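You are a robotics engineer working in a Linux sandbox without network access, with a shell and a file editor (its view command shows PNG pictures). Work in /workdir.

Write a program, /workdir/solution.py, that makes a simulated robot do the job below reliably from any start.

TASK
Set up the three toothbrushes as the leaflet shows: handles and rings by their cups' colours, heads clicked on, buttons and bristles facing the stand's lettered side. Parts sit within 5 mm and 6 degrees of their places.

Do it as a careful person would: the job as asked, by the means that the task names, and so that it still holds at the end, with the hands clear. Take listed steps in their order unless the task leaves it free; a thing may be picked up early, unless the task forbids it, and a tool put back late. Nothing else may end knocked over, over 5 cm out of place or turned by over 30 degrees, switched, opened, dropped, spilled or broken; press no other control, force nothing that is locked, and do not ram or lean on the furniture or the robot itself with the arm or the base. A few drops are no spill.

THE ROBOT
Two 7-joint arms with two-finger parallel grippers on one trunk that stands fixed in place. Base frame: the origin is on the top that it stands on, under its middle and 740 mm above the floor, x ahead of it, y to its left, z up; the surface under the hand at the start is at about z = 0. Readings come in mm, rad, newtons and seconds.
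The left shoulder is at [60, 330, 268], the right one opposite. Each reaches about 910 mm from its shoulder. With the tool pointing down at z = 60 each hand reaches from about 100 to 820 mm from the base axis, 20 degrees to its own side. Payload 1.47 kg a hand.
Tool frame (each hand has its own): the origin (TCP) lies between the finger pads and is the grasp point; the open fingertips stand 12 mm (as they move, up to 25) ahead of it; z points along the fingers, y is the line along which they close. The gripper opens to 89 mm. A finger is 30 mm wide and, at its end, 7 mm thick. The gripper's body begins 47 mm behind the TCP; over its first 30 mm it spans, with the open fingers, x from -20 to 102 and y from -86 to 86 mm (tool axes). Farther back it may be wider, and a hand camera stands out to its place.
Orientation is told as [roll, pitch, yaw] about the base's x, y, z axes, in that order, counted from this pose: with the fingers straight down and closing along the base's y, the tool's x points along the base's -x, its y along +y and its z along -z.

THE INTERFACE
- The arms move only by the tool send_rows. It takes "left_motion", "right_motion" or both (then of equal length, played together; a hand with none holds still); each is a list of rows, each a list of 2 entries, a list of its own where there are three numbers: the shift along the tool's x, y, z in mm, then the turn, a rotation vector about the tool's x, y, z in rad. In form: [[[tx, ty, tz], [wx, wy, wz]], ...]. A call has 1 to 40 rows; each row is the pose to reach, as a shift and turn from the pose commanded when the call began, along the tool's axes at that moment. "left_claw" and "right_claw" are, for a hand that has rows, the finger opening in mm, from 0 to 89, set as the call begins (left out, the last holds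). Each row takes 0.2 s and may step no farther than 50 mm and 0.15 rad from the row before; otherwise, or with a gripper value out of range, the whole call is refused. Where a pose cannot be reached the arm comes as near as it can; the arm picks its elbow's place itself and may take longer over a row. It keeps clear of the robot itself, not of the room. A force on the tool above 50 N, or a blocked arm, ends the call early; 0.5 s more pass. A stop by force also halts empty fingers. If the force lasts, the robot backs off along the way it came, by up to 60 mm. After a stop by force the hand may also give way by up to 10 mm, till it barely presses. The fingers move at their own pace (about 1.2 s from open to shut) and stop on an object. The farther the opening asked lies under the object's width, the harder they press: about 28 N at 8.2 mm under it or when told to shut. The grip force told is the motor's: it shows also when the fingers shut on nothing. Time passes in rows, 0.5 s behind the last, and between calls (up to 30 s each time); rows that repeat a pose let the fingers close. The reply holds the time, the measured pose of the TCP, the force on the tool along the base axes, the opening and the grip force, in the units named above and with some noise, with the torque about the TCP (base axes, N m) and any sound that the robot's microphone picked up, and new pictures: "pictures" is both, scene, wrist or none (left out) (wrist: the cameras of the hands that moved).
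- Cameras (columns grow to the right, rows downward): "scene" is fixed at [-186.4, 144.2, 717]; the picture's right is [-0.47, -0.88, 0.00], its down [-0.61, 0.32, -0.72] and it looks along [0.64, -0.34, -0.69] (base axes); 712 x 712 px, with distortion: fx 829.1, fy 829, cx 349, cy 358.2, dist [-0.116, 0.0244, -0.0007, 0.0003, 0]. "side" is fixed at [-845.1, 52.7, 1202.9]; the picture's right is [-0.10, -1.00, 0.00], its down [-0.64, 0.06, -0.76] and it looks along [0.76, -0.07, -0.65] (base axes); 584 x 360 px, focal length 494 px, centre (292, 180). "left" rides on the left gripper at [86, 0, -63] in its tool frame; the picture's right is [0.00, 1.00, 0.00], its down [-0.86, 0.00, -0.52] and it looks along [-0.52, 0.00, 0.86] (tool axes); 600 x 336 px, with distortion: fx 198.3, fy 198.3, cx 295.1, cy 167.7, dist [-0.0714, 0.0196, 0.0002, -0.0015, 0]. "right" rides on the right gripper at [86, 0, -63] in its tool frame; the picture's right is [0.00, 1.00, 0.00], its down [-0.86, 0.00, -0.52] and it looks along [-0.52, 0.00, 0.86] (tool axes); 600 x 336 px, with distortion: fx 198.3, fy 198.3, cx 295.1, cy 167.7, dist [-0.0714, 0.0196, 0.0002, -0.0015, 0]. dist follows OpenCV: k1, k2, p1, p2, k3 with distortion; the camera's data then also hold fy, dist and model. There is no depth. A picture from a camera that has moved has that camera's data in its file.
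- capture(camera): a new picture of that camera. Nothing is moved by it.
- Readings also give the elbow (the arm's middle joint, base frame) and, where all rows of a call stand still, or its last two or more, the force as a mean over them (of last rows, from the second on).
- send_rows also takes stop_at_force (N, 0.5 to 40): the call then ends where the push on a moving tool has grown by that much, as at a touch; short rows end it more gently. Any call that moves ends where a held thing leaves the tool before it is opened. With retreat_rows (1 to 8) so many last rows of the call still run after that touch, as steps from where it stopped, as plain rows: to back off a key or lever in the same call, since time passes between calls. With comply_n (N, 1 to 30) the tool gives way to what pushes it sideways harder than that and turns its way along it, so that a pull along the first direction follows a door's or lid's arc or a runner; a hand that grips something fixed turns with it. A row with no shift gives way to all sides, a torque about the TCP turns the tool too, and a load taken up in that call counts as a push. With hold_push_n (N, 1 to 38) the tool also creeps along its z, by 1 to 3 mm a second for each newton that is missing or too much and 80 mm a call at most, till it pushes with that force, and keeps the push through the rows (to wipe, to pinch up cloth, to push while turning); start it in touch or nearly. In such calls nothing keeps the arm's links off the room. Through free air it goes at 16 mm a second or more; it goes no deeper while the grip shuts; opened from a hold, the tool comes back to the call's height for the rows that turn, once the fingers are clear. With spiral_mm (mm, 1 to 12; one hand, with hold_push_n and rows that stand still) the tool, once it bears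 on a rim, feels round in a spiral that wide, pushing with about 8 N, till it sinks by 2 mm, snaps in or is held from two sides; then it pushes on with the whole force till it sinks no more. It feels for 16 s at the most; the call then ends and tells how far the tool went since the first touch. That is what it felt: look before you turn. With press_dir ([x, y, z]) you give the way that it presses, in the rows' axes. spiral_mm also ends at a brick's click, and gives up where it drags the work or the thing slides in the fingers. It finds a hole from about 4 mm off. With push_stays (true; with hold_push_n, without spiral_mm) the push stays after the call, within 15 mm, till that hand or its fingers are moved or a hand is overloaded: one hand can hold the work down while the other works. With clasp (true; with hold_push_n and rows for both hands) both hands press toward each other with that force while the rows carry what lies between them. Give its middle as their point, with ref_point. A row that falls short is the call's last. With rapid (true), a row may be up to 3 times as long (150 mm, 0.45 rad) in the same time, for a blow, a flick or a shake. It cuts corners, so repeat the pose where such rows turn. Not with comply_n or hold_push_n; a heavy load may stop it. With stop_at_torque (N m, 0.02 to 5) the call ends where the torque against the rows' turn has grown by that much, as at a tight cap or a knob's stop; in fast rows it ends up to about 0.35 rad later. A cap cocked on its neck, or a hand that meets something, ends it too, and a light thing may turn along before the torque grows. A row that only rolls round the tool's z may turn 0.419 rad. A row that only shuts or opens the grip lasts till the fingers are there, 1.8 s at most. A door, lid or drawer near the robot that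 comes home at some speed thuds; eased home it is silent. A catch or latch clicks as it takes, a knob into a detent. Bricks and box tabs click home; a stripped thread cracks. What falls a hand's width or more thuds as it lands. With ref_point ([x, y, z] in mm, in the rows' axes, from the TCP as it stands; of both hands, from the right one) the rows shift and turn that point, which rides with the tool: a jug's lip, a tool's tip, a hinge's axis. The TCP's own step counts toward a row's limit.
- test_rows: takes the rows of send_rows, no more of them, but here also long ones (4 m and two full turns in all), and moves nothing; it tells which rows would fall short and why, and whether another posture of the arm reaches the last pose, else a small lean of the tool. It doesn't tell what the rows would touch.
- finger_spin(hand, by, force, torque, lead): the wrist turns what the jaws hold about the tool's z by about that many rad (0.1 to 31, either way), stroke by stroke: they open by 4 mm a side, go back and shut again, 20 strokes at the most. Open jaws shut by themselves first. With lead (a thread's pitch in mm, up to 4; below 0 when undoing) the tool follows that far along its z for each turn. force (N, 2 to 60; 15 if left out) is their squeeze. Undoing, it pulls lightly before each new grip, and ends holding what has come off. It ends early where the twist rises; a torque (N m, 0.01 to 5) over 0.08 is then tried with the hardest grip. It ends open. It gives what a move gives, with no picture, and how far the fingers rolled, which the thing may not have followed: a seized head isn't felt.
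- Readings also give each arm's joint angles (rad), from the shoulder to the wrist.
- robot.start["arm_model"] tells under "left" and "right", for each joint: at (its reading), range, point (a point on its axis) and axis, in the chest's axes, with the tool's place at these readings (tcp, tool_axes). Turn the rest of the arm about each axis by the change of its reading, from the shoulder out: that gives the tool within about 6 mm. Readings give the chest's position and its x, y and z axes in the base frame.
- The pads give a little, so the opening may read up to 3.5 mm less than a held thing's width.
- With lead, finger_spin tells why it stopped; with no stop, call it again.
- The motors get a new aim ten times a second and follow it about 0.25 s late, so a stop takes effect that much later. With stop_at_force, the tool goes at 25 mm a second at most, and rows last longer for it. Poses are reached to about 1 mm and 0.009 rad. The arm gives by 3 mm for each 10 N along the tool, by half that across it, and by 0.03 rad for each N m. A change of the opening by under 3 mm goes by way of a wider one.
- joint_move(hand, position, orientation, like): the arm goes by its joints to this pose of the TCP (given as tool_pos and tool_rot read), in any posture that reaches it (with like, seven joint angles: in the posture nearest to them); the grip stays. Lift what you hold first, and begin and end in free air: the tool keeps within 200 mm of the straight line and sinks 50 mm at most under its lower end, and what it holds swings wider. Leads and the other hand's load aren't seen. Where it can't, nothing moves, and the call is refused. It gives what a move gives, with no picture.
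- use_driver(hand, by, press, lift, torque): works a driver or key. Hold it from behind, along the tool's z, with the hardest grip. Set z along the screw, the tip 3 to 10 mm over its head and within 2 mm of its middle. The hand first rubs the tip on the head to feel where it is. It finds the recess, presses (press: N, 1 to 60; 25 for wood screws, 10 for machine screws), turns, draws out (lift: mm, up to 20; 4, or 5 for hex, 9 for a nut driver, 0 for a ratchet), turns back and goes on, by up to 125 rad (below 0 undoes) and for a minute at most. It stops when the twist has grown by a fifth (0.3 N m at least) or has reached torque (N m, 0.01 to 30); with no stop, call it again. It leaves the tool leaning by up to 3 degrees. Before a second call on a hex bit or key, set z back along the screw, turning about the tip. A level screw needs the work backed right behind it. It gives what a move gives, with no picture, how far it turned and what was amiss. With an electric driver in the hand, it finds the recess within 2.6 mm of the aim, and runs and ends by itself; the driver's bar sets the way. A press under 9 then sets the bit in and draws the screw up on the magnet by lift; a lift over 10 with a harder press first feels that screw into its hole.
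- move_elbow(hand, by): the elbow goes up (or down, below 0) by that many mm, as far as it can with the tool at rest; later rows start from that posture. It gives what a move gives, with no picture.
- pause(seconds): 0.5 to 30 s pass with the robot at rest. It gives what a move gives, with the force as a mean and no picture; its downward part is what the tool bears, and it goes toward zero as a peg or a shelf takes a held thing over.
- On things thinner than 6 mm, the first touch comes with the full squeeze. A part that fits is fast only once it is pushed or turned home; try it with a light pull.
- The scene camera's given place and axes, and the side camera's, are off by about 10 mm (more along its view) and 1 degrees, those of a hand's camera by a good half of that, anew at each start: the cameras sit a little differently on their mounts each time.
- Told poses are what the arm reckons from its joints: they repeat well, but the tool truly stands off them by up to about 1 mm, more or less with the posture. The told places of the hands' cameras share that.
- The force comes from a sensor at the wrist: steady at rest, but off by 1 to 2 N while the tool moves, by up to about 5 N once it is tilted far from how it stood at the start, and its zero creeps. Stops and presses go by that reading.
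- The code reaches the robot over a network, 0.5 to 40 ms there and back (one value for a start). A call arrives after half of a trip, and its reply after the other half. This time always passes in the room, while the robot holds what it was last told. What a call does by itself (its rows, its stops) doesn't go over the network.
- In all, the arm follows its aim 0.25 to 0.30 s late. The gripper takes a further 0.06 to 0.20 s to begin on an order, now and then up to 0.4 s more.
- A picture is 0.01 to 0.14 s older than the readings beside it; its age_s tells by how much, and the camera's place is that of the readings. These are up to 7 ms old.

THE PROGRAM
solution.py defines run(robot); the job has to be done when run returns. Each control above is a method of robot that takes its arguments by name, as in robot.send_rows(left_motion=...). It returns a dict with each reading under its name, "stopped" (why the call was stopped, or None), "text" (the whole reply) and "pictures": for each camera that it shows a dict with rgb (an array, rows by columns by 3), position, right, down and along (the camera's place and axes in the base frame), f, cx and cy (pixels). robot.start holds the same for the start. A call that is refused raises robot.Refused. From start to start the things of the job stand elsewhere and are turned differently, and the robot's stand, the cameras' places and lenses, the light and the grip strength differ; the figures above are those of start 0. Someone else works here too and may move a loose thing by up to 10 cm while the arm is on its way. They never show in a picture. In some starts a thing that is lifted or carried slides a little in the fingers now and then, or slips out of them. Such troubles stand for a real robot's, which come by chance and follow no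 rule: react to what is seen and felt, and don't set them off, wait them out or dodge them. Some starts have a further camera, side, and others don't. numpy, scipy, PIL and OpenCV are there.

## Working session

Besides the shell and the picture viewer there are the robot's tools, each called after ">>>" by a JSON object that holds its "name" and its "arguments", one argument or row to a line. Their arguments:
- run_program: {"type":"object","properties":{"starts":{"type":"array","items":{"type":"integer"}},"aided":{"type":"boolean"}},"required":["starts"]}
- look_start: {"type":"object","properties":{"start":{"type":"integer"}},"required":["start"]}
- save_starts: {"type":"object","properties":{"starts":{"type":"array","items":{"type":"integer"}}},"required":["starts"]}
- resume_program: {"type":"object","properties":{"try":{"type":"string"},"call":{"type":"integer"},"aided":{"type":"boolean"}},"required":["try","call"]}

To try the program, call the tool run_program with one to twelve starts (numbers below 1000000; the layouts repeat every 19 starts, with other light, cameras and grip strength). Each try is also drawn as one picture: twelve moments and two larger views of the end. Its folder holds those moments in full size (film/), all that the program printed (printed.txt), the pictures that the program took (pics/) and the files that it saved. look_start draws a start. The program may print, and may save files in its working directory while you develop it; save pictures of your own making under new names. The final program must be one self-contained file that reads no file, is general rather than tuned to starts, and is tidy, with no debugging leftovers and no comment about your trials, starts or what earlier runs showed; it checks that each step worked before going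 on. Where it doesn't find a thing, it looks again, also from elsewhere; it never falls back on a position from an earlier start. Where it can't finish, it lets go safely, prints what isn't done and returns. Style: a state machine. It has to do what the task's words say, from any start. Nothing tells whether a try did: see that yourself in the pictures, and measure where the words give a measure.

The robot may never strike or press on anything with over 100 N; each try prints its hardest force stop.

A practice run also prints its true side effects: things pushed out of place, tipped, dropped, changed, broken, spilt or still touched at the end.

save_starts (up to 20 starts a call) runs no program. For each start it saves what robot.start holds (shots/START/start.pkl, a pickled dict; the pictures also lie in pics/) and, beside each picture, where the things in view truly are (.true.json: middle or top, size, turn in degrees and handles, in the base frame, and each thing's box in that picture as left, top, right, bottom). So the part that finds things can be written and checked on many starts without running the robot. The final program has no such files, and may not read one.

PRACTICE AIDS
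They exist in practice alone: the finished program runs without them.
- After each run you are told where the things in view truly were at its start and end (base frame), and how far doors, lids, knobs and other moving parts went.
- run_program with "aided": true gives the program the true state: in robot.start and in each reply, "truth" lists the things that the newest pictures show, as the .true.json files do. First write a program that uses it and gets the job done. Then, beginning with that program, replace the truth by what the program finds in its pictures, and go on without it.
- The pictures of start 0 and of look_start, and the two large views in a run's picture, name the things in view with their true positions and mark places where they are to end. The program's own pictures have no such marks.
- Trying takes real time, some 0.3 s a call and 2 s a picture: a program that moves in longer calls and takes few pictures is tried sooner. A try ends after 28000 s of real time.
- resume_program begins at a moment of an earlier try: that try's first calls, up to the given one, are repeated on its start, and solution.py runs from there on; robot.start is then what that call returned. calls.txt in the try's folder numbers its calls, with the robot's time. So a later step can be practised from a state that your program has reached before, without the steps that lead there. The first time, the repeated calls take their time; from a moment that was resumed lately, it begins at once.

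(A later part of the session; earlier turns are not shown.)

```bash
cd /workdir && wc -l dev/p*.py && cat dev/p7_job.py
```

```text
  101 dev/p1_geometry.py
  199 dev/p2_view.py
   86 dev/p3_body.py
  243 dev/p4_arm.py
  347 dev/p5_things.py
  304 dev/p6_bench.py
  446 dev/p7_job.py
   11 dev/pics.py
 1737 total


# ----------------------------------------------------------------------------
# The job
# ----------------------------------------------------------------------------

HIGH, PARKED = 335.0, 300.0     # TCP heights for looking round and for waiting
OPEN = 89.0
HOVER = 65.0                    # from a grasp up to where the hand looks at the part
LIFT = 45.0
ABOVE_SEAT = 16.0               # from where a part enters its seat up to where the hand looks at both
FEELS = 1.4 * np.array([(0, 0, 0), (1, 0, 0), (-1, 0, 0), (0, 1, 0), (0, -1, 0)])    # offsets tried on a rim
HANDLE_SQUARE, BRUSH_SQUARE = rad(2.5), rad(4.5)     # a part that is turned farther is corrected
EASING = rad(1.0)               # by so much more after each correction
MOST_TRIES, MOST_TROUBLES = 18, 30


class State(Enum):
    SURVEY = auto()       # map the bench and find the stand
    CALIBRATE = auto()    # measure the hand cameras on the stand, and find the parts
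    CHOOSE = auto()       # take up the next step of the leaflet
    SEARCH = auto()       # look for a part whose place isn't known
    LOCATE = auto()       # measure it from near by
    PICK = auto()
    PLACE = auto()
    INSPECT = auto()      # see whether it sits as it should
    ALIGN = auto()        # turn a finished toothbrush square to the stand
    RECOVER = auto()
    FINISH = auto()
    END = auto()


def first(results):
    return next((result for result in results if result), None)


class Job:
    """Sets up the toothbrushes. Each state is the method of its name, which returns the next state."""

    def __init__(self, robot):
        self.arms = [Arm(robot, "left"), Arm(robot, "right")]
        mast = Rod((-30, 0, 0), (-60, 0, 600), 55)
        cameras = [Rod(picture["position"], picture["position"] - 60 * np.array(picture["along"]), 50)
                   for name, picture in robot.start["pictures"].items() if name in ("scene", "side")]
        self.bench = Bench([arm.column() for arm in self.arms], [mast] + cameras)
        self.views = []
        self.part = None
        self.setting_down = False     # the part is to be stood on the bench, to be taken anew
        self.unreviewed = list(self.bench.heads.values())
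        self.failed_grasps = []
        self.troubles = 0

    def run(self):
        state = State.SURVEY
        while state is not State.END:
            try:
                state = getattr(self, state.name.lower())()
            except Trouble as trouble:
                print(f"{state.name.lower()}{f' ({self.part.name})' if self.part else ''}: {trouble}")
                self.troubles += 1
                state = State.RECOVER if self.troubles < MOST_TROUBLES else State.FINISH

    # Getting about

    def other(self, arm):
        return self.arms[arm is self.arms[0]]

    def workers(self):
        return [arm for arm in self.arms if arm.calibrated]

    def solids(self, arm, but=(), parked=False):
        """All that the arm keeps clear of; with parked, the other arm counts as out of the way."""
        other = self.other(arm)
        return self.bench.solids(but) + other.solids(self.parking(other)[0] if parked else other.pose)

    def travel(self, arm, goal, gap=None, then=()):
        """Moves to goal if there is a clear way."""
        way = arm.route(goal, self.solids(arm), gap or arm.gap, then)
        if way and arm.load:
            arm.follow(way, in_free_air=True)
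            arm.touch(goal, 6)      # the load may have slid down
        elif way:
            arm.follow(way + stretch(way[-1], goal, 35.0), gap, in_free_air=True)
        return bool(way)

    def parking(self, arm):
        """Poses in which the arm can wait, those clear of the other arm's work first."""
        work = [self.other(arm).shoulder] + [thing.pose.p for thing in (self.bench.stand, self.part)
                                             if thing and thing.pose]
        lanes = [Rod(a * FLAT, b * FLAT, 0) for a, b in itertools.combinations_with_replacement(work, 2)]
        outward = np.sign(arm.shoulder[1] - self.other(arm).shoulder[1])
        poses = [arm.easy_pose(arm.shoulder * FLAT + radius * level(outward * rad(degrees)) + PARKED * UP, roll)
                 for degrees in range(-70, 131, 10) for radius in (210, 270, 330) for roll in (2, 0, -2)]
        clear = arm.clearance(poses, self.bench.furniture(), OPEN).min(0) > 15
        poses = [arm.pose, *itertools.compress(poses, clear)]
        hands = np.array([pose(((0, 0, 0), (60, 0, 0))) for pose in poses]) * FLAT
        room = np.minimum(np.min([lane.distance(hands).min(1) for lane in lanes], 0), 340)
        ways = [norm(pose.p - arm.pose.p) + 100 * apart(pose, arm.pose)[1] for pose in poses]
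        return [poses[k] for k in np.argsort(0.04 * np.array(ways) - room)]

    def park(self, arm):
        first(pose is arm.pose or self.travel(arm, pose) for pose in self.parking(arm)[:20])

    def use(self, arm):
        self.park(self.other(arm))
        self.arm = arm

    def costs(self, arm, poses, solids, gap, least=2.0):
        """How awkward each tool pose is; inf for those out of reach or too near to something."""
        strain, room = arm.strain(poses), arm.clearance(poses, solids, gap).min(0)
        return np.where((strain < 1.05) & (room > least), strain ** 2 + np.maximum(15 - room, 0) / 15, np.inf)

    def look_round(self, arm, place, heights):
        """Views in three directions from above the place."""
        views = []
        for roll in np.copysign(2, arm.roll) * np.array([1, 0, -1]):
            if any(self.travel(arm, arm.easy_pose((*place[:2], z), roll), OPEN) for z in heights):
                views.append(arm.look())
        return views

    def lookouts(self):
        """Views from above where the hand is, then from above other places of the bench."""
        yield self.look_round(self.arm, self.arm.pose.p, (260, 300, HIGH))
        spots = lattice((230, 460), (0, -280, 280, -560, 560), (0,))
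        for spot in sorted(spots[self.bench.top.distance(spots) < -100], key=lambda p: norm(p - self.arm.pose.p)):
            self.use(min(self.workers() or self.arms, key=lambda arm: abs(norm(spot - arm.shoulder) - 480)))
            yield self.look_round(self.arm, spot, (260, 300, HIGH))

    def go_to_look(self, point, heading, gap):
        """Brings a hand above the point, its camera looking as nearly along heading as it can."""
        ways = lattice(rad(np.arange(-180, 180, 20)), rad(np.array([0, -15, 15, -30, 30])), (0, 50))
        poses = [Pose(point + (HOVER + rise) * UP, aim(heading + off, lean)) for off, lean, rise in ways]
        options = []
        for arm in self.workers():
            costs = self.costs(arm, poses, self.solids(arm, parked=True), gap, ROOM)
            costs += ways ** 2 @ (1.0, 1.0, 1e-4) + 0.3 * (arm is not self.arm)
            options += [(costs[k], arm, poses[k]) for k in np.argsort(costs)[:12] if np.isfinite(costs[k])]
        for _, arm, pose in sorted(options, key=lambda option: option[0]):
            self.use(arm)
            if self.travel(arm, pose, gap):
                return
        if not self.part.at_seat:
            self.part.forget()
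        raise Trouble("no hand can look at it")

    def glances(self):
        """A view from where the hand is, then views from a little farther back and ahead."""
        arm, here = self.arm, self.arm.command
        yield arm.look()
        for by in (-55, -100, 50):
            pose = here.shifted(by * level(heading_of(here)))
            if np.isfinite(self.costs(arm, [pose], self.solids(arm), arm.gap, ROOM)[0]) and self.travel(arm, pose):
                yield arm.look()

    def sight(self, part):
        """Measures a loose part that the hand is above; if it isn't there, looks whether it is near by."""
        views = []
        for view in itertools.islice(self.glances(), 3):
            if self.bench.confirm(part, view):
                return True
            views.append(view)
        part.forget()
        self.bench.find(part, views)
        return False

    # Choosing grasps

    def targets(self, part):
        """The poses that the part may be brought to; what can't be stood up is first laid where there is room."""
        spins = rad(np.arange(0, 360, 20))
        if self.setting_down:
            spots = self.bench.free_spots(part)
            standing = [upright(spot + part.LET_GO * UP, spin) for spot in spots for spin in spins]
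            lying = [part.resting(Pose(spot - part.height / 2 * level(spin), aim(spin, np.pi / 2)))
                     for spot in spots[:2] for spin in spins[::2]]
            return standing + lying
        seat = self.bench.seat(part)
        return [seat.spun(spin) for spin in spins] if isinstance(part, Ring) else [seat]

    def placings(self, arm, grip, targets, solids):
        """Cost and tool pose for each target that the part can be brought to when held so, the best first."""
        poses = [target @ grip.inverse() for target in targets]
        costs = self.costs(arm, poses, solids, self.part.OPENING)
        costs += [abs(wrap(heading_of(pose) - self.bench.stand.pose.yaw - np.pi / 2)) / 10 for pose in poses]
        costs += [norm(target.p - arm.pose.p) / 1500 * self.setting_down + 2 * target.tilt for target in targets]
        return [(costs[k], poses[k]) for k in np.argsort(costs) if np.isfinite(costs[k])]

    def holds(self, part):
        """The arms and ways to hold the part with which it can be put in place, the best first."""
        ways, penalties = zip(*part.grasps())
        poses, targets, options = [part.grasp(*way) for way in ways], self.targets(part), []
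        for failed in self.failed_grasps:
            penalties = np.add(penalties, [np.dot(apart(pose, failed), (1, 50)) < 25 for pose in poses])
        for arm in self.workers():
            solids = self.solids(arm, [part], parked=True)
            costs = self.costs(arm, poses, solids, part.OPENING) + penalties + 0.2 * (arm is not self.arm)
            for k in np.argsort(costs)[:min(16, np.isfinite(costs).sum())]:
                for cost, _ in self.placings(arm, poses[k].inverse() @ part.pose, targets, solids)[:1]:
                    options.append((costs[k] + cost, arm, ways[k]))
        return [option[1:] for option in sorted(options, key=lambda option: option[0])]

    def hover_over(self, part):
        """Brings a hand above the part; returns the way in which it is to hold it."""
        for arm, way in self.holds(part):
            self.use(arm)
            grasp = part.grasp(*way)
            if self.travel(arm, grasp.shifted(HOVER * UP), part.OPENING, [grasp]):
                return way
        raise Trouble("no hand can get at it")

    def grab(self, part):
        """Closes a hand on the part; false if it isn't seen where it was."""
        self.setting_down = part.lying
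        way = self.hover_over(part)
        arm, expected = self.arm, part.grasp(*way)
        self.failed_grasps.append(expected)
        if not self.sight(part) or not part.measured:
            return False
        grasp = part.grasp(*way)
        shift, angle = apart(grasp, expected)
        if shift > 10 or angle > rad(12) or not self.travel(arm, grasp.shifted(HOVER * UP)):
            return False
        if arm.touch(grasp, 5) and arm.pose.p[2] > grasp.p[2] + 3:
            raise Trouble("the fingers met something on the way down")
        arm.set_gap(0)
        if abs(arm.gap - part.WIDTH) > 6:
            raise Trouble("the fingers didn't close on it")
        self.failed_grasps.pop()
        arm.take(part)
        return True

    # Putting in place

    def check_grip(self, view):
        """Measures how the part sits in the fingers, where it may have slid."""
        arm, part = self.arm, self.part
        held = view.tool @ arm.grip
        pivot = min(held.local(view.tool.p)[2], part.height - 4)
        fits = [measure(part, held, [view], (*GRIPPED, part.TWIST), part.faced, pivot)]
        fits += [measure(part, held.shifted(-slid * UP), [view], (*SLID, part.TWIST), part.faced, pivot)
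                 for slid in range(0, part.height // 3, 5)]
        pose, agrees = max(fits, key=lambda found: found[1] + 0.15 * (found is fits[0]))
        if agrees > AGREES:
            arm.grip = view.tool.inverse() @ pose

    def sight_both(self):
        """Measures the held part and, from here or near by, its seat."""
        views = self.glances()
        view = next(views)
        self.check_grip(view)
        if self.setting_down or any(self.bench.track_seat(self.part, view) for view in itertools.chain([view], views)):
            return
        self.bench.handles[self.part.colour].done = False
        raise Trouble("its place isn't in sight")

    def push_home(self, goal):
        """Lowers the part, feeling round where it meets a rim, and clicks a head on; true if it went all the way."""
        arm, part = self.arm, self.part
        if self.setting_down:
            return arm.touch(goal.shifted(-35 * UP), 3, 1.5)
        for feel in FEELS @ turn(0, 0, heading_of(goal)).T:
            aim_at = goal.shifted(feel)
            if feel.any():
                arm.glide(Pose((*aim_at.p[:2], arm.pose.p[2] + 5), goal.R))
            arm.touch(aim_at.shifted(-part.SINK * UP), part.FEEL, 1.5)
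            if arm.pose.p[2] < goal.p[2] + part.HOME:
                break
        else:
            return False
        if isinstance(part, Head):
            part.clicked = any("snap" in arm.press(aim_at.shifted(-depth * UP), 26)["text"] for depth in (8, 13))
            return part.clicked
        return True

    # States

    def survey(self):
        for arm in self.arms:
            self.views += self.look_round(arm, arm.pose.p, [HIGH])
        for views in itertools.chain([[]], self.lookouts()):
            self.views += views
            self.bench.map_room(self.views, FULL_RACK)
            if self.bench.find_stand(self.views) and self.bench.leaflet:
                break
        return State.CALIBRATE if self.bench.stand.pose else State.FINISH

    def calibrate(self):
        bench = self.bench
        arms = sorted(self.arms, key=lambda arm: abs(norm(bench.stand.pose.p - arm.shoulder) - 500))
        for arm in arms * 2:
            if arm.calibrated:
                continue
            self.use(arm)
            reach = (bench.stand.pose.p - arm.shoulder) * FLAT
            place = arm.shoulder + unit(reach) * np.clip(norm(reach), 290, 580)
            views = self.look_round(arm, place, (140, 180, 220, 260, 300))
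            if self.travel(arm, Pose((*arm.pose.p[:2], 280), arm.command.R)):
                views.append(arm.look())
            if bench.calibrate(arm, views, bool(self.workers())):
                self.views += views
                bench.stand.face_lettering([view for view in self.views if view.arm.calibrated])
            elif not self.workers():
                bench.find_stand(views)
        if not self.workers():
            raise Trouble("the views of the stand don't agree")
        self.arm = self.arm if self.arm.calibrated else self.workers()[0]
        self.views = [view for view in self.views if view.arm.calibrated]
        bench.map_room(self.views, BARE_RACK)
        for part in bench.parts:
            bench.find(part, self.views, [False])
        return State.CHOOSE

    def choose(self):
        """Finds what is missing; then goes by the leaflet: all handles, all rings, all heads, a last look."""
        parts = [part for part in self.bench.parts if not part.done]
        stuck = {part.colour for part in parts if part.tries >= MOST_TRIES}
        parts = sorted((part for part in parts if part.colour not in stuck), key=lambda part: bool(part.pose))
        if parts:
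            self.part = parts[0]
            self.part.tries += 1
            return State.INSPECT if self.part.at_seat else State.LOCATE if self.part.pose else State.SEARCH
        self.unreviewed = [head for head in self.unreviewed if head.colour not in stuck]
        if self.unreviewed:
            self.part = self.unreviewed.pop()
            return State.INSPECT
        return State.FINISH

    def search(self):
        for views in self.lookouts():
            if self.bench.find(self.part, views):
                return State.CHOOSE
        self.part.tries += MOST_TRIES // 3
        self.part.at_seat, self.part.decoys = self.bench.handles[self.part.colour].done, []
        raise Trouble("not found")

    def locate(self):
        part = self.part
        for side in rad(np.array([0, 120, 240, 60, 180])):
            if part.measured:
                return State.PICK
            ahead = bearing(part.pose.axis) if part.lying else part.pose.yaw
            point = part.middle(part.pose) + 20 * UP if part.lying else part.grasp(0, 0, part.HOLD).p
            self.go_to_look(point, ahead + np.pi / 2 + side, part.OPENING)
            if not self.sight(part):
                return State.CHOOSE
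        raise Trouble("it can't be measured")

    def pick(self):
        if not self.grab(self.part):
            return State.CHOOSE
        self.arm.glide(self.arm.command.shifted(LIFT * UP), 12)
        return State.PLACE

    def place(self):
        arm, part = self.arm, self.part
        rise = (ABOVE_SEAT + (0 if self.setting_down else part.ENTRY)) * UP
        for _ in range(4):
            placings = self.placings(arm, arm.grip, self.targets(part), self.solids(arm))
            goal = first(self.travel(arm, pose.shifted(rise), then=[pose]) and pose for _, pose in placings[:8])
            if not goal:
                raise Trouble("there is no way to its place")
            expected = goal @ arm.grip
            self.sight_both()
            target = min(self.targets(part), key=lambda target: np.dot(apart(target, expected), (1, 100)))
            shift, angle = apart(target @ arm.grip.inverse(), goal)
            goal = target @ arm.grip.inverse()
            if shift > 20 or angle > rad(10) or not self.travel(arm, goal.shifted(rise)):
                continue
            if self.push_home(goal):
                arm.release(target.shifted(-part.LET_GO * UP) if self.setting_down and target.tilt < 1 else target)
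                part.at_seat = not self.setting_down
                part.faced &= part.at_seat
                arm.glide(arm.command.shifted(HOVER * UP), 15)
                return State.INSPECT if part.at_seat else State.CHOOSE
            arm.glide(goal.shifted(rise), 8)
        raise Trouble("it doesn't go into its place")

    def inspect(self):
        part, bench = self.part, self.bench
        part.done = False
        point = bench.seat(part)((0, 0, max(part.HOLD, 26)))
        self.go_to_look(point, bench.stand.pose.yaw + np.pi / 2, part.OPENING)
        view = next(filter(bench.track_stand, self.glances()), None)
        if not view:
            raise Trouble("the stand isn't in sight")
        part.at_seat = bench.check_seat(part, view)
        if part.at_seat and not isinstance(part, Ring):
            askew = max(abs(bench.askew(part)), abs(bench.askew(bench.handles[part.colour])))
            askew -= EASING * min(part.corrections, 3)
            if isinstance(part, Head) and askew > BRUSH_SQUARE:
                return State.ALIGN
            if isinstance(part, Handle) and (askew > HANDLE_SQUARE or not part.faced):
                part.at_seat = False
                part.corrections += 1
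        part.done = part.at_seat
        return State.CHOOSE

    def align(self):
        head, bench = self.part, self.bench
        askew = np.mean([bench.askew(head), bench.askew(bench.handles[head.colour])])
        head.corrections += 1
        if self.grab(head):
            arm = self.arm
            target = (arm.pose @ arm.grip).spun(-askew)
            arm.glide(target @ arm.grip.inverse(), 5)
            arm.release(target)
            arm.glide(arm.command.shifted(HOVER * UP), 15)
        return State.CHOOSE

    def recover(self):
        arm, part = self.arm, self.part
        arm.call("pause", seconds=3)
        if arm.holding and part.clicked:
            arm.release(self.bench.seat(part))
            part.at_seat = True
        if arm.holding:
            self.setting_down = True
            return State.PLACE
        if arm.load:
            arm.lose()
            part.at_seat = norm((arm.pose(arm.grip.p) - self.bench.seat(part).p) * FLAT) < 25
        if arm.gap < OPEN / 2:
            arm.set_gap(part.OPENING if part else OPEN)
        self.travel(arm, Pose((*arm.pose.p[:2], min(arm.pose.p[2] + HOVER, PARKED)), arm.command.R))
        if not self.bench.stand.pose:
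            return State.SURVEY
        return State.CHOOSE if part else State.CALIBRATE

    def finish(self):
        arm = self.arm
        try:
            if arm.holding:
                arm.touch(Pose(arm.pose.p * FLAT, arm.command.R), 4)
                arm.release(arm.pose @ arm.grip)
                arm.glide(arm.command.shifted(HOVER * UP), 15)
            self.park(arm)
        except Trouble as trouble:
            print(f"finish: {trouble}")
        missing = [part.name for part in self.bench.parts if not part.done]
        print(f"Not done: {', '.join(missing)}." if missing else "The three toothbrushes are set up.")
        return State.END


def run(robot):
    Job(robot).run()
```

```bash
cd /workdir && cat dev/p6_bench.py
```

```text
# ----------------------------------------------------------------------------
# What is known about the bench
# ----------------------------------------------------------------------------

CELL = 6.0
FLOOR = lattice(np.arange(-300, 1200, CELL), np.arange(-1080, 1080, CELL), (0,)).reshape(250, 360, 3)
SHELF_DEPTH, SHELF_FOOT = 190.0, 510.0
BARE_RACK, FULL_RACK = 24.0, 190.0
# How far a pose may be off in x, y, z and about them: on a known support, anywhere, and in the fingers.
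FLAT_ON_BENCH = (8, 8, 0.01, 1e-4, 1e-4, 0.03)
STANDING = (10, 10, 0.3, 0.012, 0.012, 0.2)
RESTING = (8, 0.7, 8, 0.04, 0.15, 1e-4)
PROPPED = (12, 12, 12, 0.2, 0.2, 1e-4)
IN_CUP = (0.7, 0.7, 0.3, 0.02, 0.02, 0.1)
ON_SHAFT = (1, 1, 2, 0.01, 0.01, 0.1)
GRIPPED = (1, 1, 0.7, 0.02, 0.02)
SLID = (1, 1, 3, 0.08, 0.08)
AGREES, FOUND, IN_PLACE = 0.6, 0.55, 0.45


def floor_map(views, paint):
    """For each cell of FLOOR: 1 if a view shows this paint there, -1 if they show others, 0 if unseen."""
    result = np.zeros(FLOOR.shape[:2], np.float32)
    for view in views:
        pixels = view.project(FLOOR)
        shown = (sample(view.open_area(), pixels) > 0.9) & (unit(FLOOR - view.camera.p)[..., 2] < -0.4)
        result[shown & (result == 0)] = -1
        result[shown & (sample(view.paint(paint), pixels) > 0.5)] = 1
    return result


def patches(mask, width, least):
    """The cells of each connected patch that is so many cells wide and of at least this area."""
    count, labels = cv2.connectedComponents(cv2.morphologyEx(np.uint8(mask), cv2.MORPH_OPEN, np.ones((width, width))))
    cells = [FLOOR[labels == label] for label in range(1, count)]
    return [patch for patch in cells if len(patch) * CELL ** 2 >= least]


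def measure(part, guess, views, spread, faced, pivot=0.0, reaches=NEAR_EDGES):
    """The part's pose fitted to the views, and how well they agree."""
    x = fit(lambda x, view: part.outline(guess.nudged(x, pivot), view.camera.p, faced), views, spread, reaches)
    pose = guess.nudged(x, pivot)
    return pose, np.mean([agreement(view, part.outline(pose, view.camera.p, faced)) for view in views])


def measure_loose(part, guess, views):
    """As measure, for a part that stands, or else lies either way round, on the bench or propped on something."""
    if guess.tilt < rad(40):
        return measure(part, guess, views, STANDING, False)
    fits, pivot = [], part.height / 2
    for way in (guess, part.reversed(guess)):
        fits += [(measure(part, part.resting(way), views, RESTING, False, pivot), 0.12),
                 (measure(part, way, views, PROPPED, False, pivot, (14, 9, *NEAR_EDGES)), 0.0)]
    return max(fits, key=lambda found: found[0][1] + found[1] + part.alike(found[0][0], views))[0]


class Bench:
    def __init__(self, columns, fixtures):
        self.columns, self.fixtures = columns, fixtures
        self.stand, self.leaflet, self.top = Stand(), None, None
        self.walls, self.racks = [], []
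        self.handles = {colour: Handle(colour) for colour in COLOURS}
        self.rings = {colour: Ring(colour) for colour in COLOURS}
        self.heads = {colour: Head(colour) for colour in COLOURS}
        self.parts = [*self.handles.values(), *self.rings.values(), *self.heads.values()]

    def furniture(self):
        return self.walls + self.fixtures + ([self.leaflet.solid()] if self.leaflet else [])

    def solids(self, but=()):
        solids = [Block([UP], [-4])] + self.furniture() + self.racks
        if self.stand.pose and self.stand not in but:
            solids += self.stand.solids()
        return solids + [part for part in self.parts if part.pose and part not in but]

    def open_places(self, eye, known=()):
        """A test for places that can hold a part and aren't hidden from the eye by the leaflet or known things."""
        screens = [self.leaflet.solid(), *known] if self.leaflet else known

        def allowed(places):
            free = self.top.distance(places) < -10
            for solid in self.columns + self.fixtures:
                free &= solid.distance(places) > 8
            sight = (eye - places) / np.maximum(eye[2] - places[:, 2:], 1)
            for screen, rise in itertools.product(screens, (0, 10, 20, *range(30, 270, 12))):
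                free[free] = screen.distance(places[free] + rise * sight[free]) > 2
            return free

        return allowed

    def free_spots(self, part):
        """Places on the bench with room all round, near to both arms."""
        spots = lattice(np.arange(150, 650, 25), np.arange(-450, 451, 25), (4,))
        room = np.min([-self.top.distance(spots)]
                      + [solid.distance(spots) for solid in self.solids([part])[1:] + self.columns], 0)
        scores = np.minimum(room, 120) - norm(spots - (330, 0, 0)) / 8
        return spots[best_apart(scores + 100, spots, 0, 90, 4)] * FLAT

    def map_room(self, views, rack_height):
        """Finds the bench's top, the walls round it, and the racks and the leaflet on it."""
        top = floor_map(views, "bench")
        cells = np.concatenate(patches(top > 0, 13, 20000) + [np.zeros((1, 3))])
        yaw = min(rad(np.arange(-80, 80, 0.5)), key=lambda yaw: np.ptp(cells @ level(yaw)))
        frame = upright((0, 0, 0), yaw)
        low, high = frame.local(cells).min(0), frame.local(cells).max(0)
        self.top = block(frame, low - 1e3 * UP, high + 1e3 * UP)
        # A wall with a shelf on brackets runs behind the bench, and there may be a wall past either end.
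        back, left, _ = frame.R.T
        shoulders = [column.a @ left for column in self.columns]
        self.walls = [Block([-back], [10 - high[0]]),
                      Block([-back, -unit(back + UP)], [SHELF_DEPTH - high[0], -(high[0] + SHELF_FOOT) / 2 ** 0.5]),
                      Block([-left], [-max(high[1] + 40, max(shoulders) + 250)]),
                      Block([left], [min(low[1] - 40, min(shoulders) - 250)])]
        wood = cv2.morphologyEx(np.uint8((floor_map(views, "wood") > 0) & (top <= 0)), cv2.MORPH_CLOSE, np.ones((3, 3)))
        self.racks = []
        for patch in patches(wood, 3, 3500):
            middle, size, degrees = cv2.minAreaRect(np.float32(patch[:, :2]))
            if self.top.distance(np.array([*middle, 0])) < -60:
                half = np.array(size) / 2
                self.racks.append(block(upright((*middle, 0), rad(degrees)), (*-half, 0), (*half, rack_height)))
        self.find_leaflet(top, views, yaw - np.pi / 2)

    def find_leaflet(self, top, views, square):
        """The leaflet's foot is a straight edge of its width, with bench before it and at both ends."""
        offsets = lattice(np.arange(-45, 46), np.arange(-45, 46), (0,)).reshape(91, 91, 3) * CELL
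        inside = self.top.distance(FLOOR) < -100
        best = 0.45, None
        for yaw in square + rad(np.arange(-45, 46, 3)):
            x, y, _ = np.moveaxis(upright((0, 0, 0), yaw).local(offsets), -1, 0)
            under = (np.abs(x) < Leaflet.HALF - 10) & (y > 3) & (y < 60)
            before = (np.abs(x) < Leaflet.HALF) & (y < -3) & (y > -30)
            beside = (np.abs(np.abs(x) - Leaflet.HALF - 25) < 18) & (y > -10) & (y < 40)
            pattern = 0.3 * before / before.sum() + 0.3 * beside / beside.sum() - 0.4 * under / under.sum()
            scores = inside * cv2.filter2D(top, -1, np.float32(pattern), borderType=cv2.BORDER_CONSTANT)
            if scores.max() > best[0]:
                best = scores.max(), upright(FLOOR.reshape(-1, 3)[np.argmax(scores)], yaw)
        if best[1]:
            self.leaflet = Leaflet(best[1])
            x = fit(lambda x, _: self.leaflet.outline(best[1].nudged(x)), views, FLAT_ON_BENCH)
            self.leaflet.pose = best[1].nudged(x)

    def find_stand(self, views):
        score, pose, order = max((self.stand.search(view, self.open_places(view.camera.p)) for view in views),
                                 key=lambda found: found[0], default=(0, None, None))
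        if score > 0.4:
            self.stand.order = order
            self.move_stand(pose)
        return score > 0.4

    def move_stand(self, pose):
        for part in self.parts:
            if part.at_seat and part.pose:
                part.pose = pose @ self.stand.pose.inverse() @ part.pose
        self.stand.pose = pose

    def track_stand(self, view):
        """Measures the stand anew, searching for it if it has been moved."""
        filled, before = [colour for colour in COLOURS if self.handles[colour].at_seat], self.stand.pose
        for _ in range(2):
            guess, eye = self.stand.pose, view.camera.p
            pose = guess.nudged(fit(lambda x, _: self.stand.outline(guess.nudged(x), eye, filled), [view], FLAT_ON_BENCH))
            if agreement(view, self.stand.outline(pose, eye, filled)) > AGREES:
                self.move_stand(upright(pose.p * FLAT, pose.yaw))
                return True
            if not self.find_stand([view]):
                break
        self.move_stand(before)
        return False

    def calibrate(self, arm, views, stand_known):
        """Finds how the hand camera truly sits from views of the stand's rims from several sides."""
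        arm.mount = Pose()
        seen = [(view, *self.stand.search(view, self.open_places(view.camera.p))[:2]) for view in views]
        seen = [(view, pose) for view, score, pose in seen if score > 0.65]
        if len(seen) < (2 if stand_known else 3):
            return False
        views = [view for view, _ in seen]
        # A first guess at the stand's place and the camera's shift, from where each view puts the stand.
        terms = [np.hstack([np.eye(2), -view.camera.R[:2]]) for view in views] + [np.eye(2, 5) * 10 * stand_known]
        places = [pose.p[:2] for _, pose in seen] + [self.stand.pose.p[:2] * 10 * stand_known]
        rough = np.linalg.lstsq(np.vstack(terms), np.concatenate(places), rcond=0.01 if stand_known else 0.05)[0]
        yaw, play = bearing(sum(pose.R[:, 0] for _, pose in seen)), 0.3 if stand_known else 10

        def stand_pose(x):
            arm.mount = Pose(rough[2:]).nudged(x)
            return upright((*rough[:2] + x[6:8], 0), yaw + x[8])

        x = fit(lambda x, view: self.stand.outline(stand_pose(x), view.camera.p), views,
                (8, 8, 8, 0.01, 0.01, 0.01, play, play, 0.05), (8, 6, 4, 3, 2))
        pose = stand_pose(x)
        arm.calibrated = all(agreement(view, self.stand.outline(pose, view.camera.p)) > 0.75 for view in views)
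        if arm.calibrated:
            self.move_stand(pose)
        return arm.calibrated

    def support(self, part, p):
        """The height at which the part's foot rests at this place."""
        low = p * FLAT + 4 * UP
        if self.stand.pose and self.stand.solids()[0].distance(low) < 0:
            return Handle.SEAT
        return part.RACKED if any(rack.distance(low) < 0 for rack in self.racks) else 0.0

    def candidates(self, part, view, lying):
        """Poses of the part that the picture suggests, but for those that something known explains."""
        others = [other for other in self.parts if other.pose and other is not part]
        allowed = self.open_places(view.camera.p, others + self.stand.solids()[part.paint != "white":])
        if lying:
            poses = part.guesses(view, allowed, None)
        else:
            poses = [pose for foot in {0.0, Handle.SEAT, part.RACKED} for pose in part.guesses(view, allowed, foot)
                     if abs(self.support(part, pose.p) - foot) < 1]
        return [pose for pose in poses if all(norm(part.middle(pose) - p) > 15 for p in part.decoys)]

    def find(self, part, views, postures=(False, True)):
        """Sets the part's pose to the standing or lying candidate that the views together bear out best."""
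        found = []
        for lying in postures:
            poses = [pose for view in views for pose in self.candidates(part, view, lying)]
            if not poses:
                continue
            p, R = stacked(poses)
            scores = np.array([part.likeness(view, p, R[..., 2]) for view in views])
            support = np.nansum(np.clip(scores, 0, 1) ** 2, 0) / (np.isfinite(scores).sum(0) + 0.5)
            for k in best_apart(support, p + R[..., 2] * part.height / 2, 0.15, 20, 3):
                guess = poses[k] if lying else upright(p[k], bearing(self.top.normals[0]) - np.pi / 2)
                clearest = [views[j] for j in np.argsort(-scores[:, k])[:3] if scores[j, k] > 0.3]
                pose, agrees = measure_loose(part, guess, clearest)
                if agrees > FOUND and self.vacant(part, pose):
                    found.append((agrees + part.alike(pose, views) - 0.1 * lying, pose))
        if found:
            part.pose, part.faced, part.views = max(found, key=lambda option: option[0])[1], False, []
        return bool(found)

    def vacant(self, part, pose):
        """Whether no other part is known to be there."""
        return all(other.distance(part.middle(pose)) > 0 for other in self.parts if other.pose and other is not part)

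    def confirm(self, part, view):
        """Measures a loose part in a near view; false if the view doesn't show it where it was."""
        views = part.views[-2:] * int(part.lying) + [view]
        pose, _ = measure_loose(part, part.pose, views)
        if part.alike(part.pose, [view]) > max(part.alike(pose, [view]) + 0.1, 0.9):    # a sheen led the fit astray
            pose = part.pose
        agrees, alike = agreement(view, part.outline(pose, view.camera.p, False)), part.alike(pose, [view])
        if not (agrees > 0.85 or alike > 0.9 or agrees > AGREES and alike > 0.35) or not self.vacant(part, pose):
            return False
        part.faced &= norm(pose.p - part.pose.p) < 8
        part.pose, part.views = pose, views
        if not part.lying:
            self.face(part, view, STANDING)
        return True

    @staticmethod
    def face(part, view, spread):
        """Measures which way an upright part faces, if its front shows."""
        guess = part.turned_to_mark(part.pose, view) if part.MARK is not None else None
        if guess:
            pose, _ = measure(part, guess, [view], spread, True)
            if agreement(view, part.front(pose, view.camera.p)) > AGREES:
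                part.pose, part.faced = pose, True

    def seat(self, part):
        """The pose that the part has in the finished toothbrush."""
        cup = self.stand.cup(part.colour)
        if isinstance(part, Handle):
            return cup.shifted(Handle.SEAT * UP)
        return upright(self.handles[part.colour].pose((0, 0, part.SEAT - Handle.SEAT)), cup.yaw)

    def askew(self, part):
        return wrap(part.pose.yaw - self.stand.pose.yaw)

    def track_seat(self, part, view):
        """Measures the stand, and the handle that a ring or a head goes on."""
        if not self.track_stand(view):
            return False
        handle = self.handles[part.colour]
        if part is not handle:
            pose, agrees = measure(handle, handle.pose, [view], IN_CUP, True)
            if agrees < IN_PLACE:
                return False
            handle.pose = pose
        return True

    def check_seat(self, part, view):
        """Whether the part sits in its place. Its pose is measured if it is at or near there, else forgotten."""
        handle, seat = self.handles[part.colour], self.seat(part)
        if part is not handle:
            self.track_seat(part, view)
        if isinstance(part, Ring):
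            # The handle's crown is its bare shoulder, or the ring on that, or the ring perched on the neck.
            crown = np.argmax([agreement(view, Ring.top(part.paint, seat.shifted(z * UP), view.camera.p))
                               for z in (-8, 0, 8)])
            part.pose, handle.ringed = (None, seat, seat.shifted(8 * UP))[crown], crown == 1
            return handle.ringed
        spread = IN_CUP if part is handle else ON_SHAFT
        part.pose, agrees = measure(part, seat, [view], spread, False)
        if agrees < IN_PLACE:
            part.pose = None
            return False
        part.faced = False
        self.face(part, view, spread)
        return part is handle or part.clicked
```

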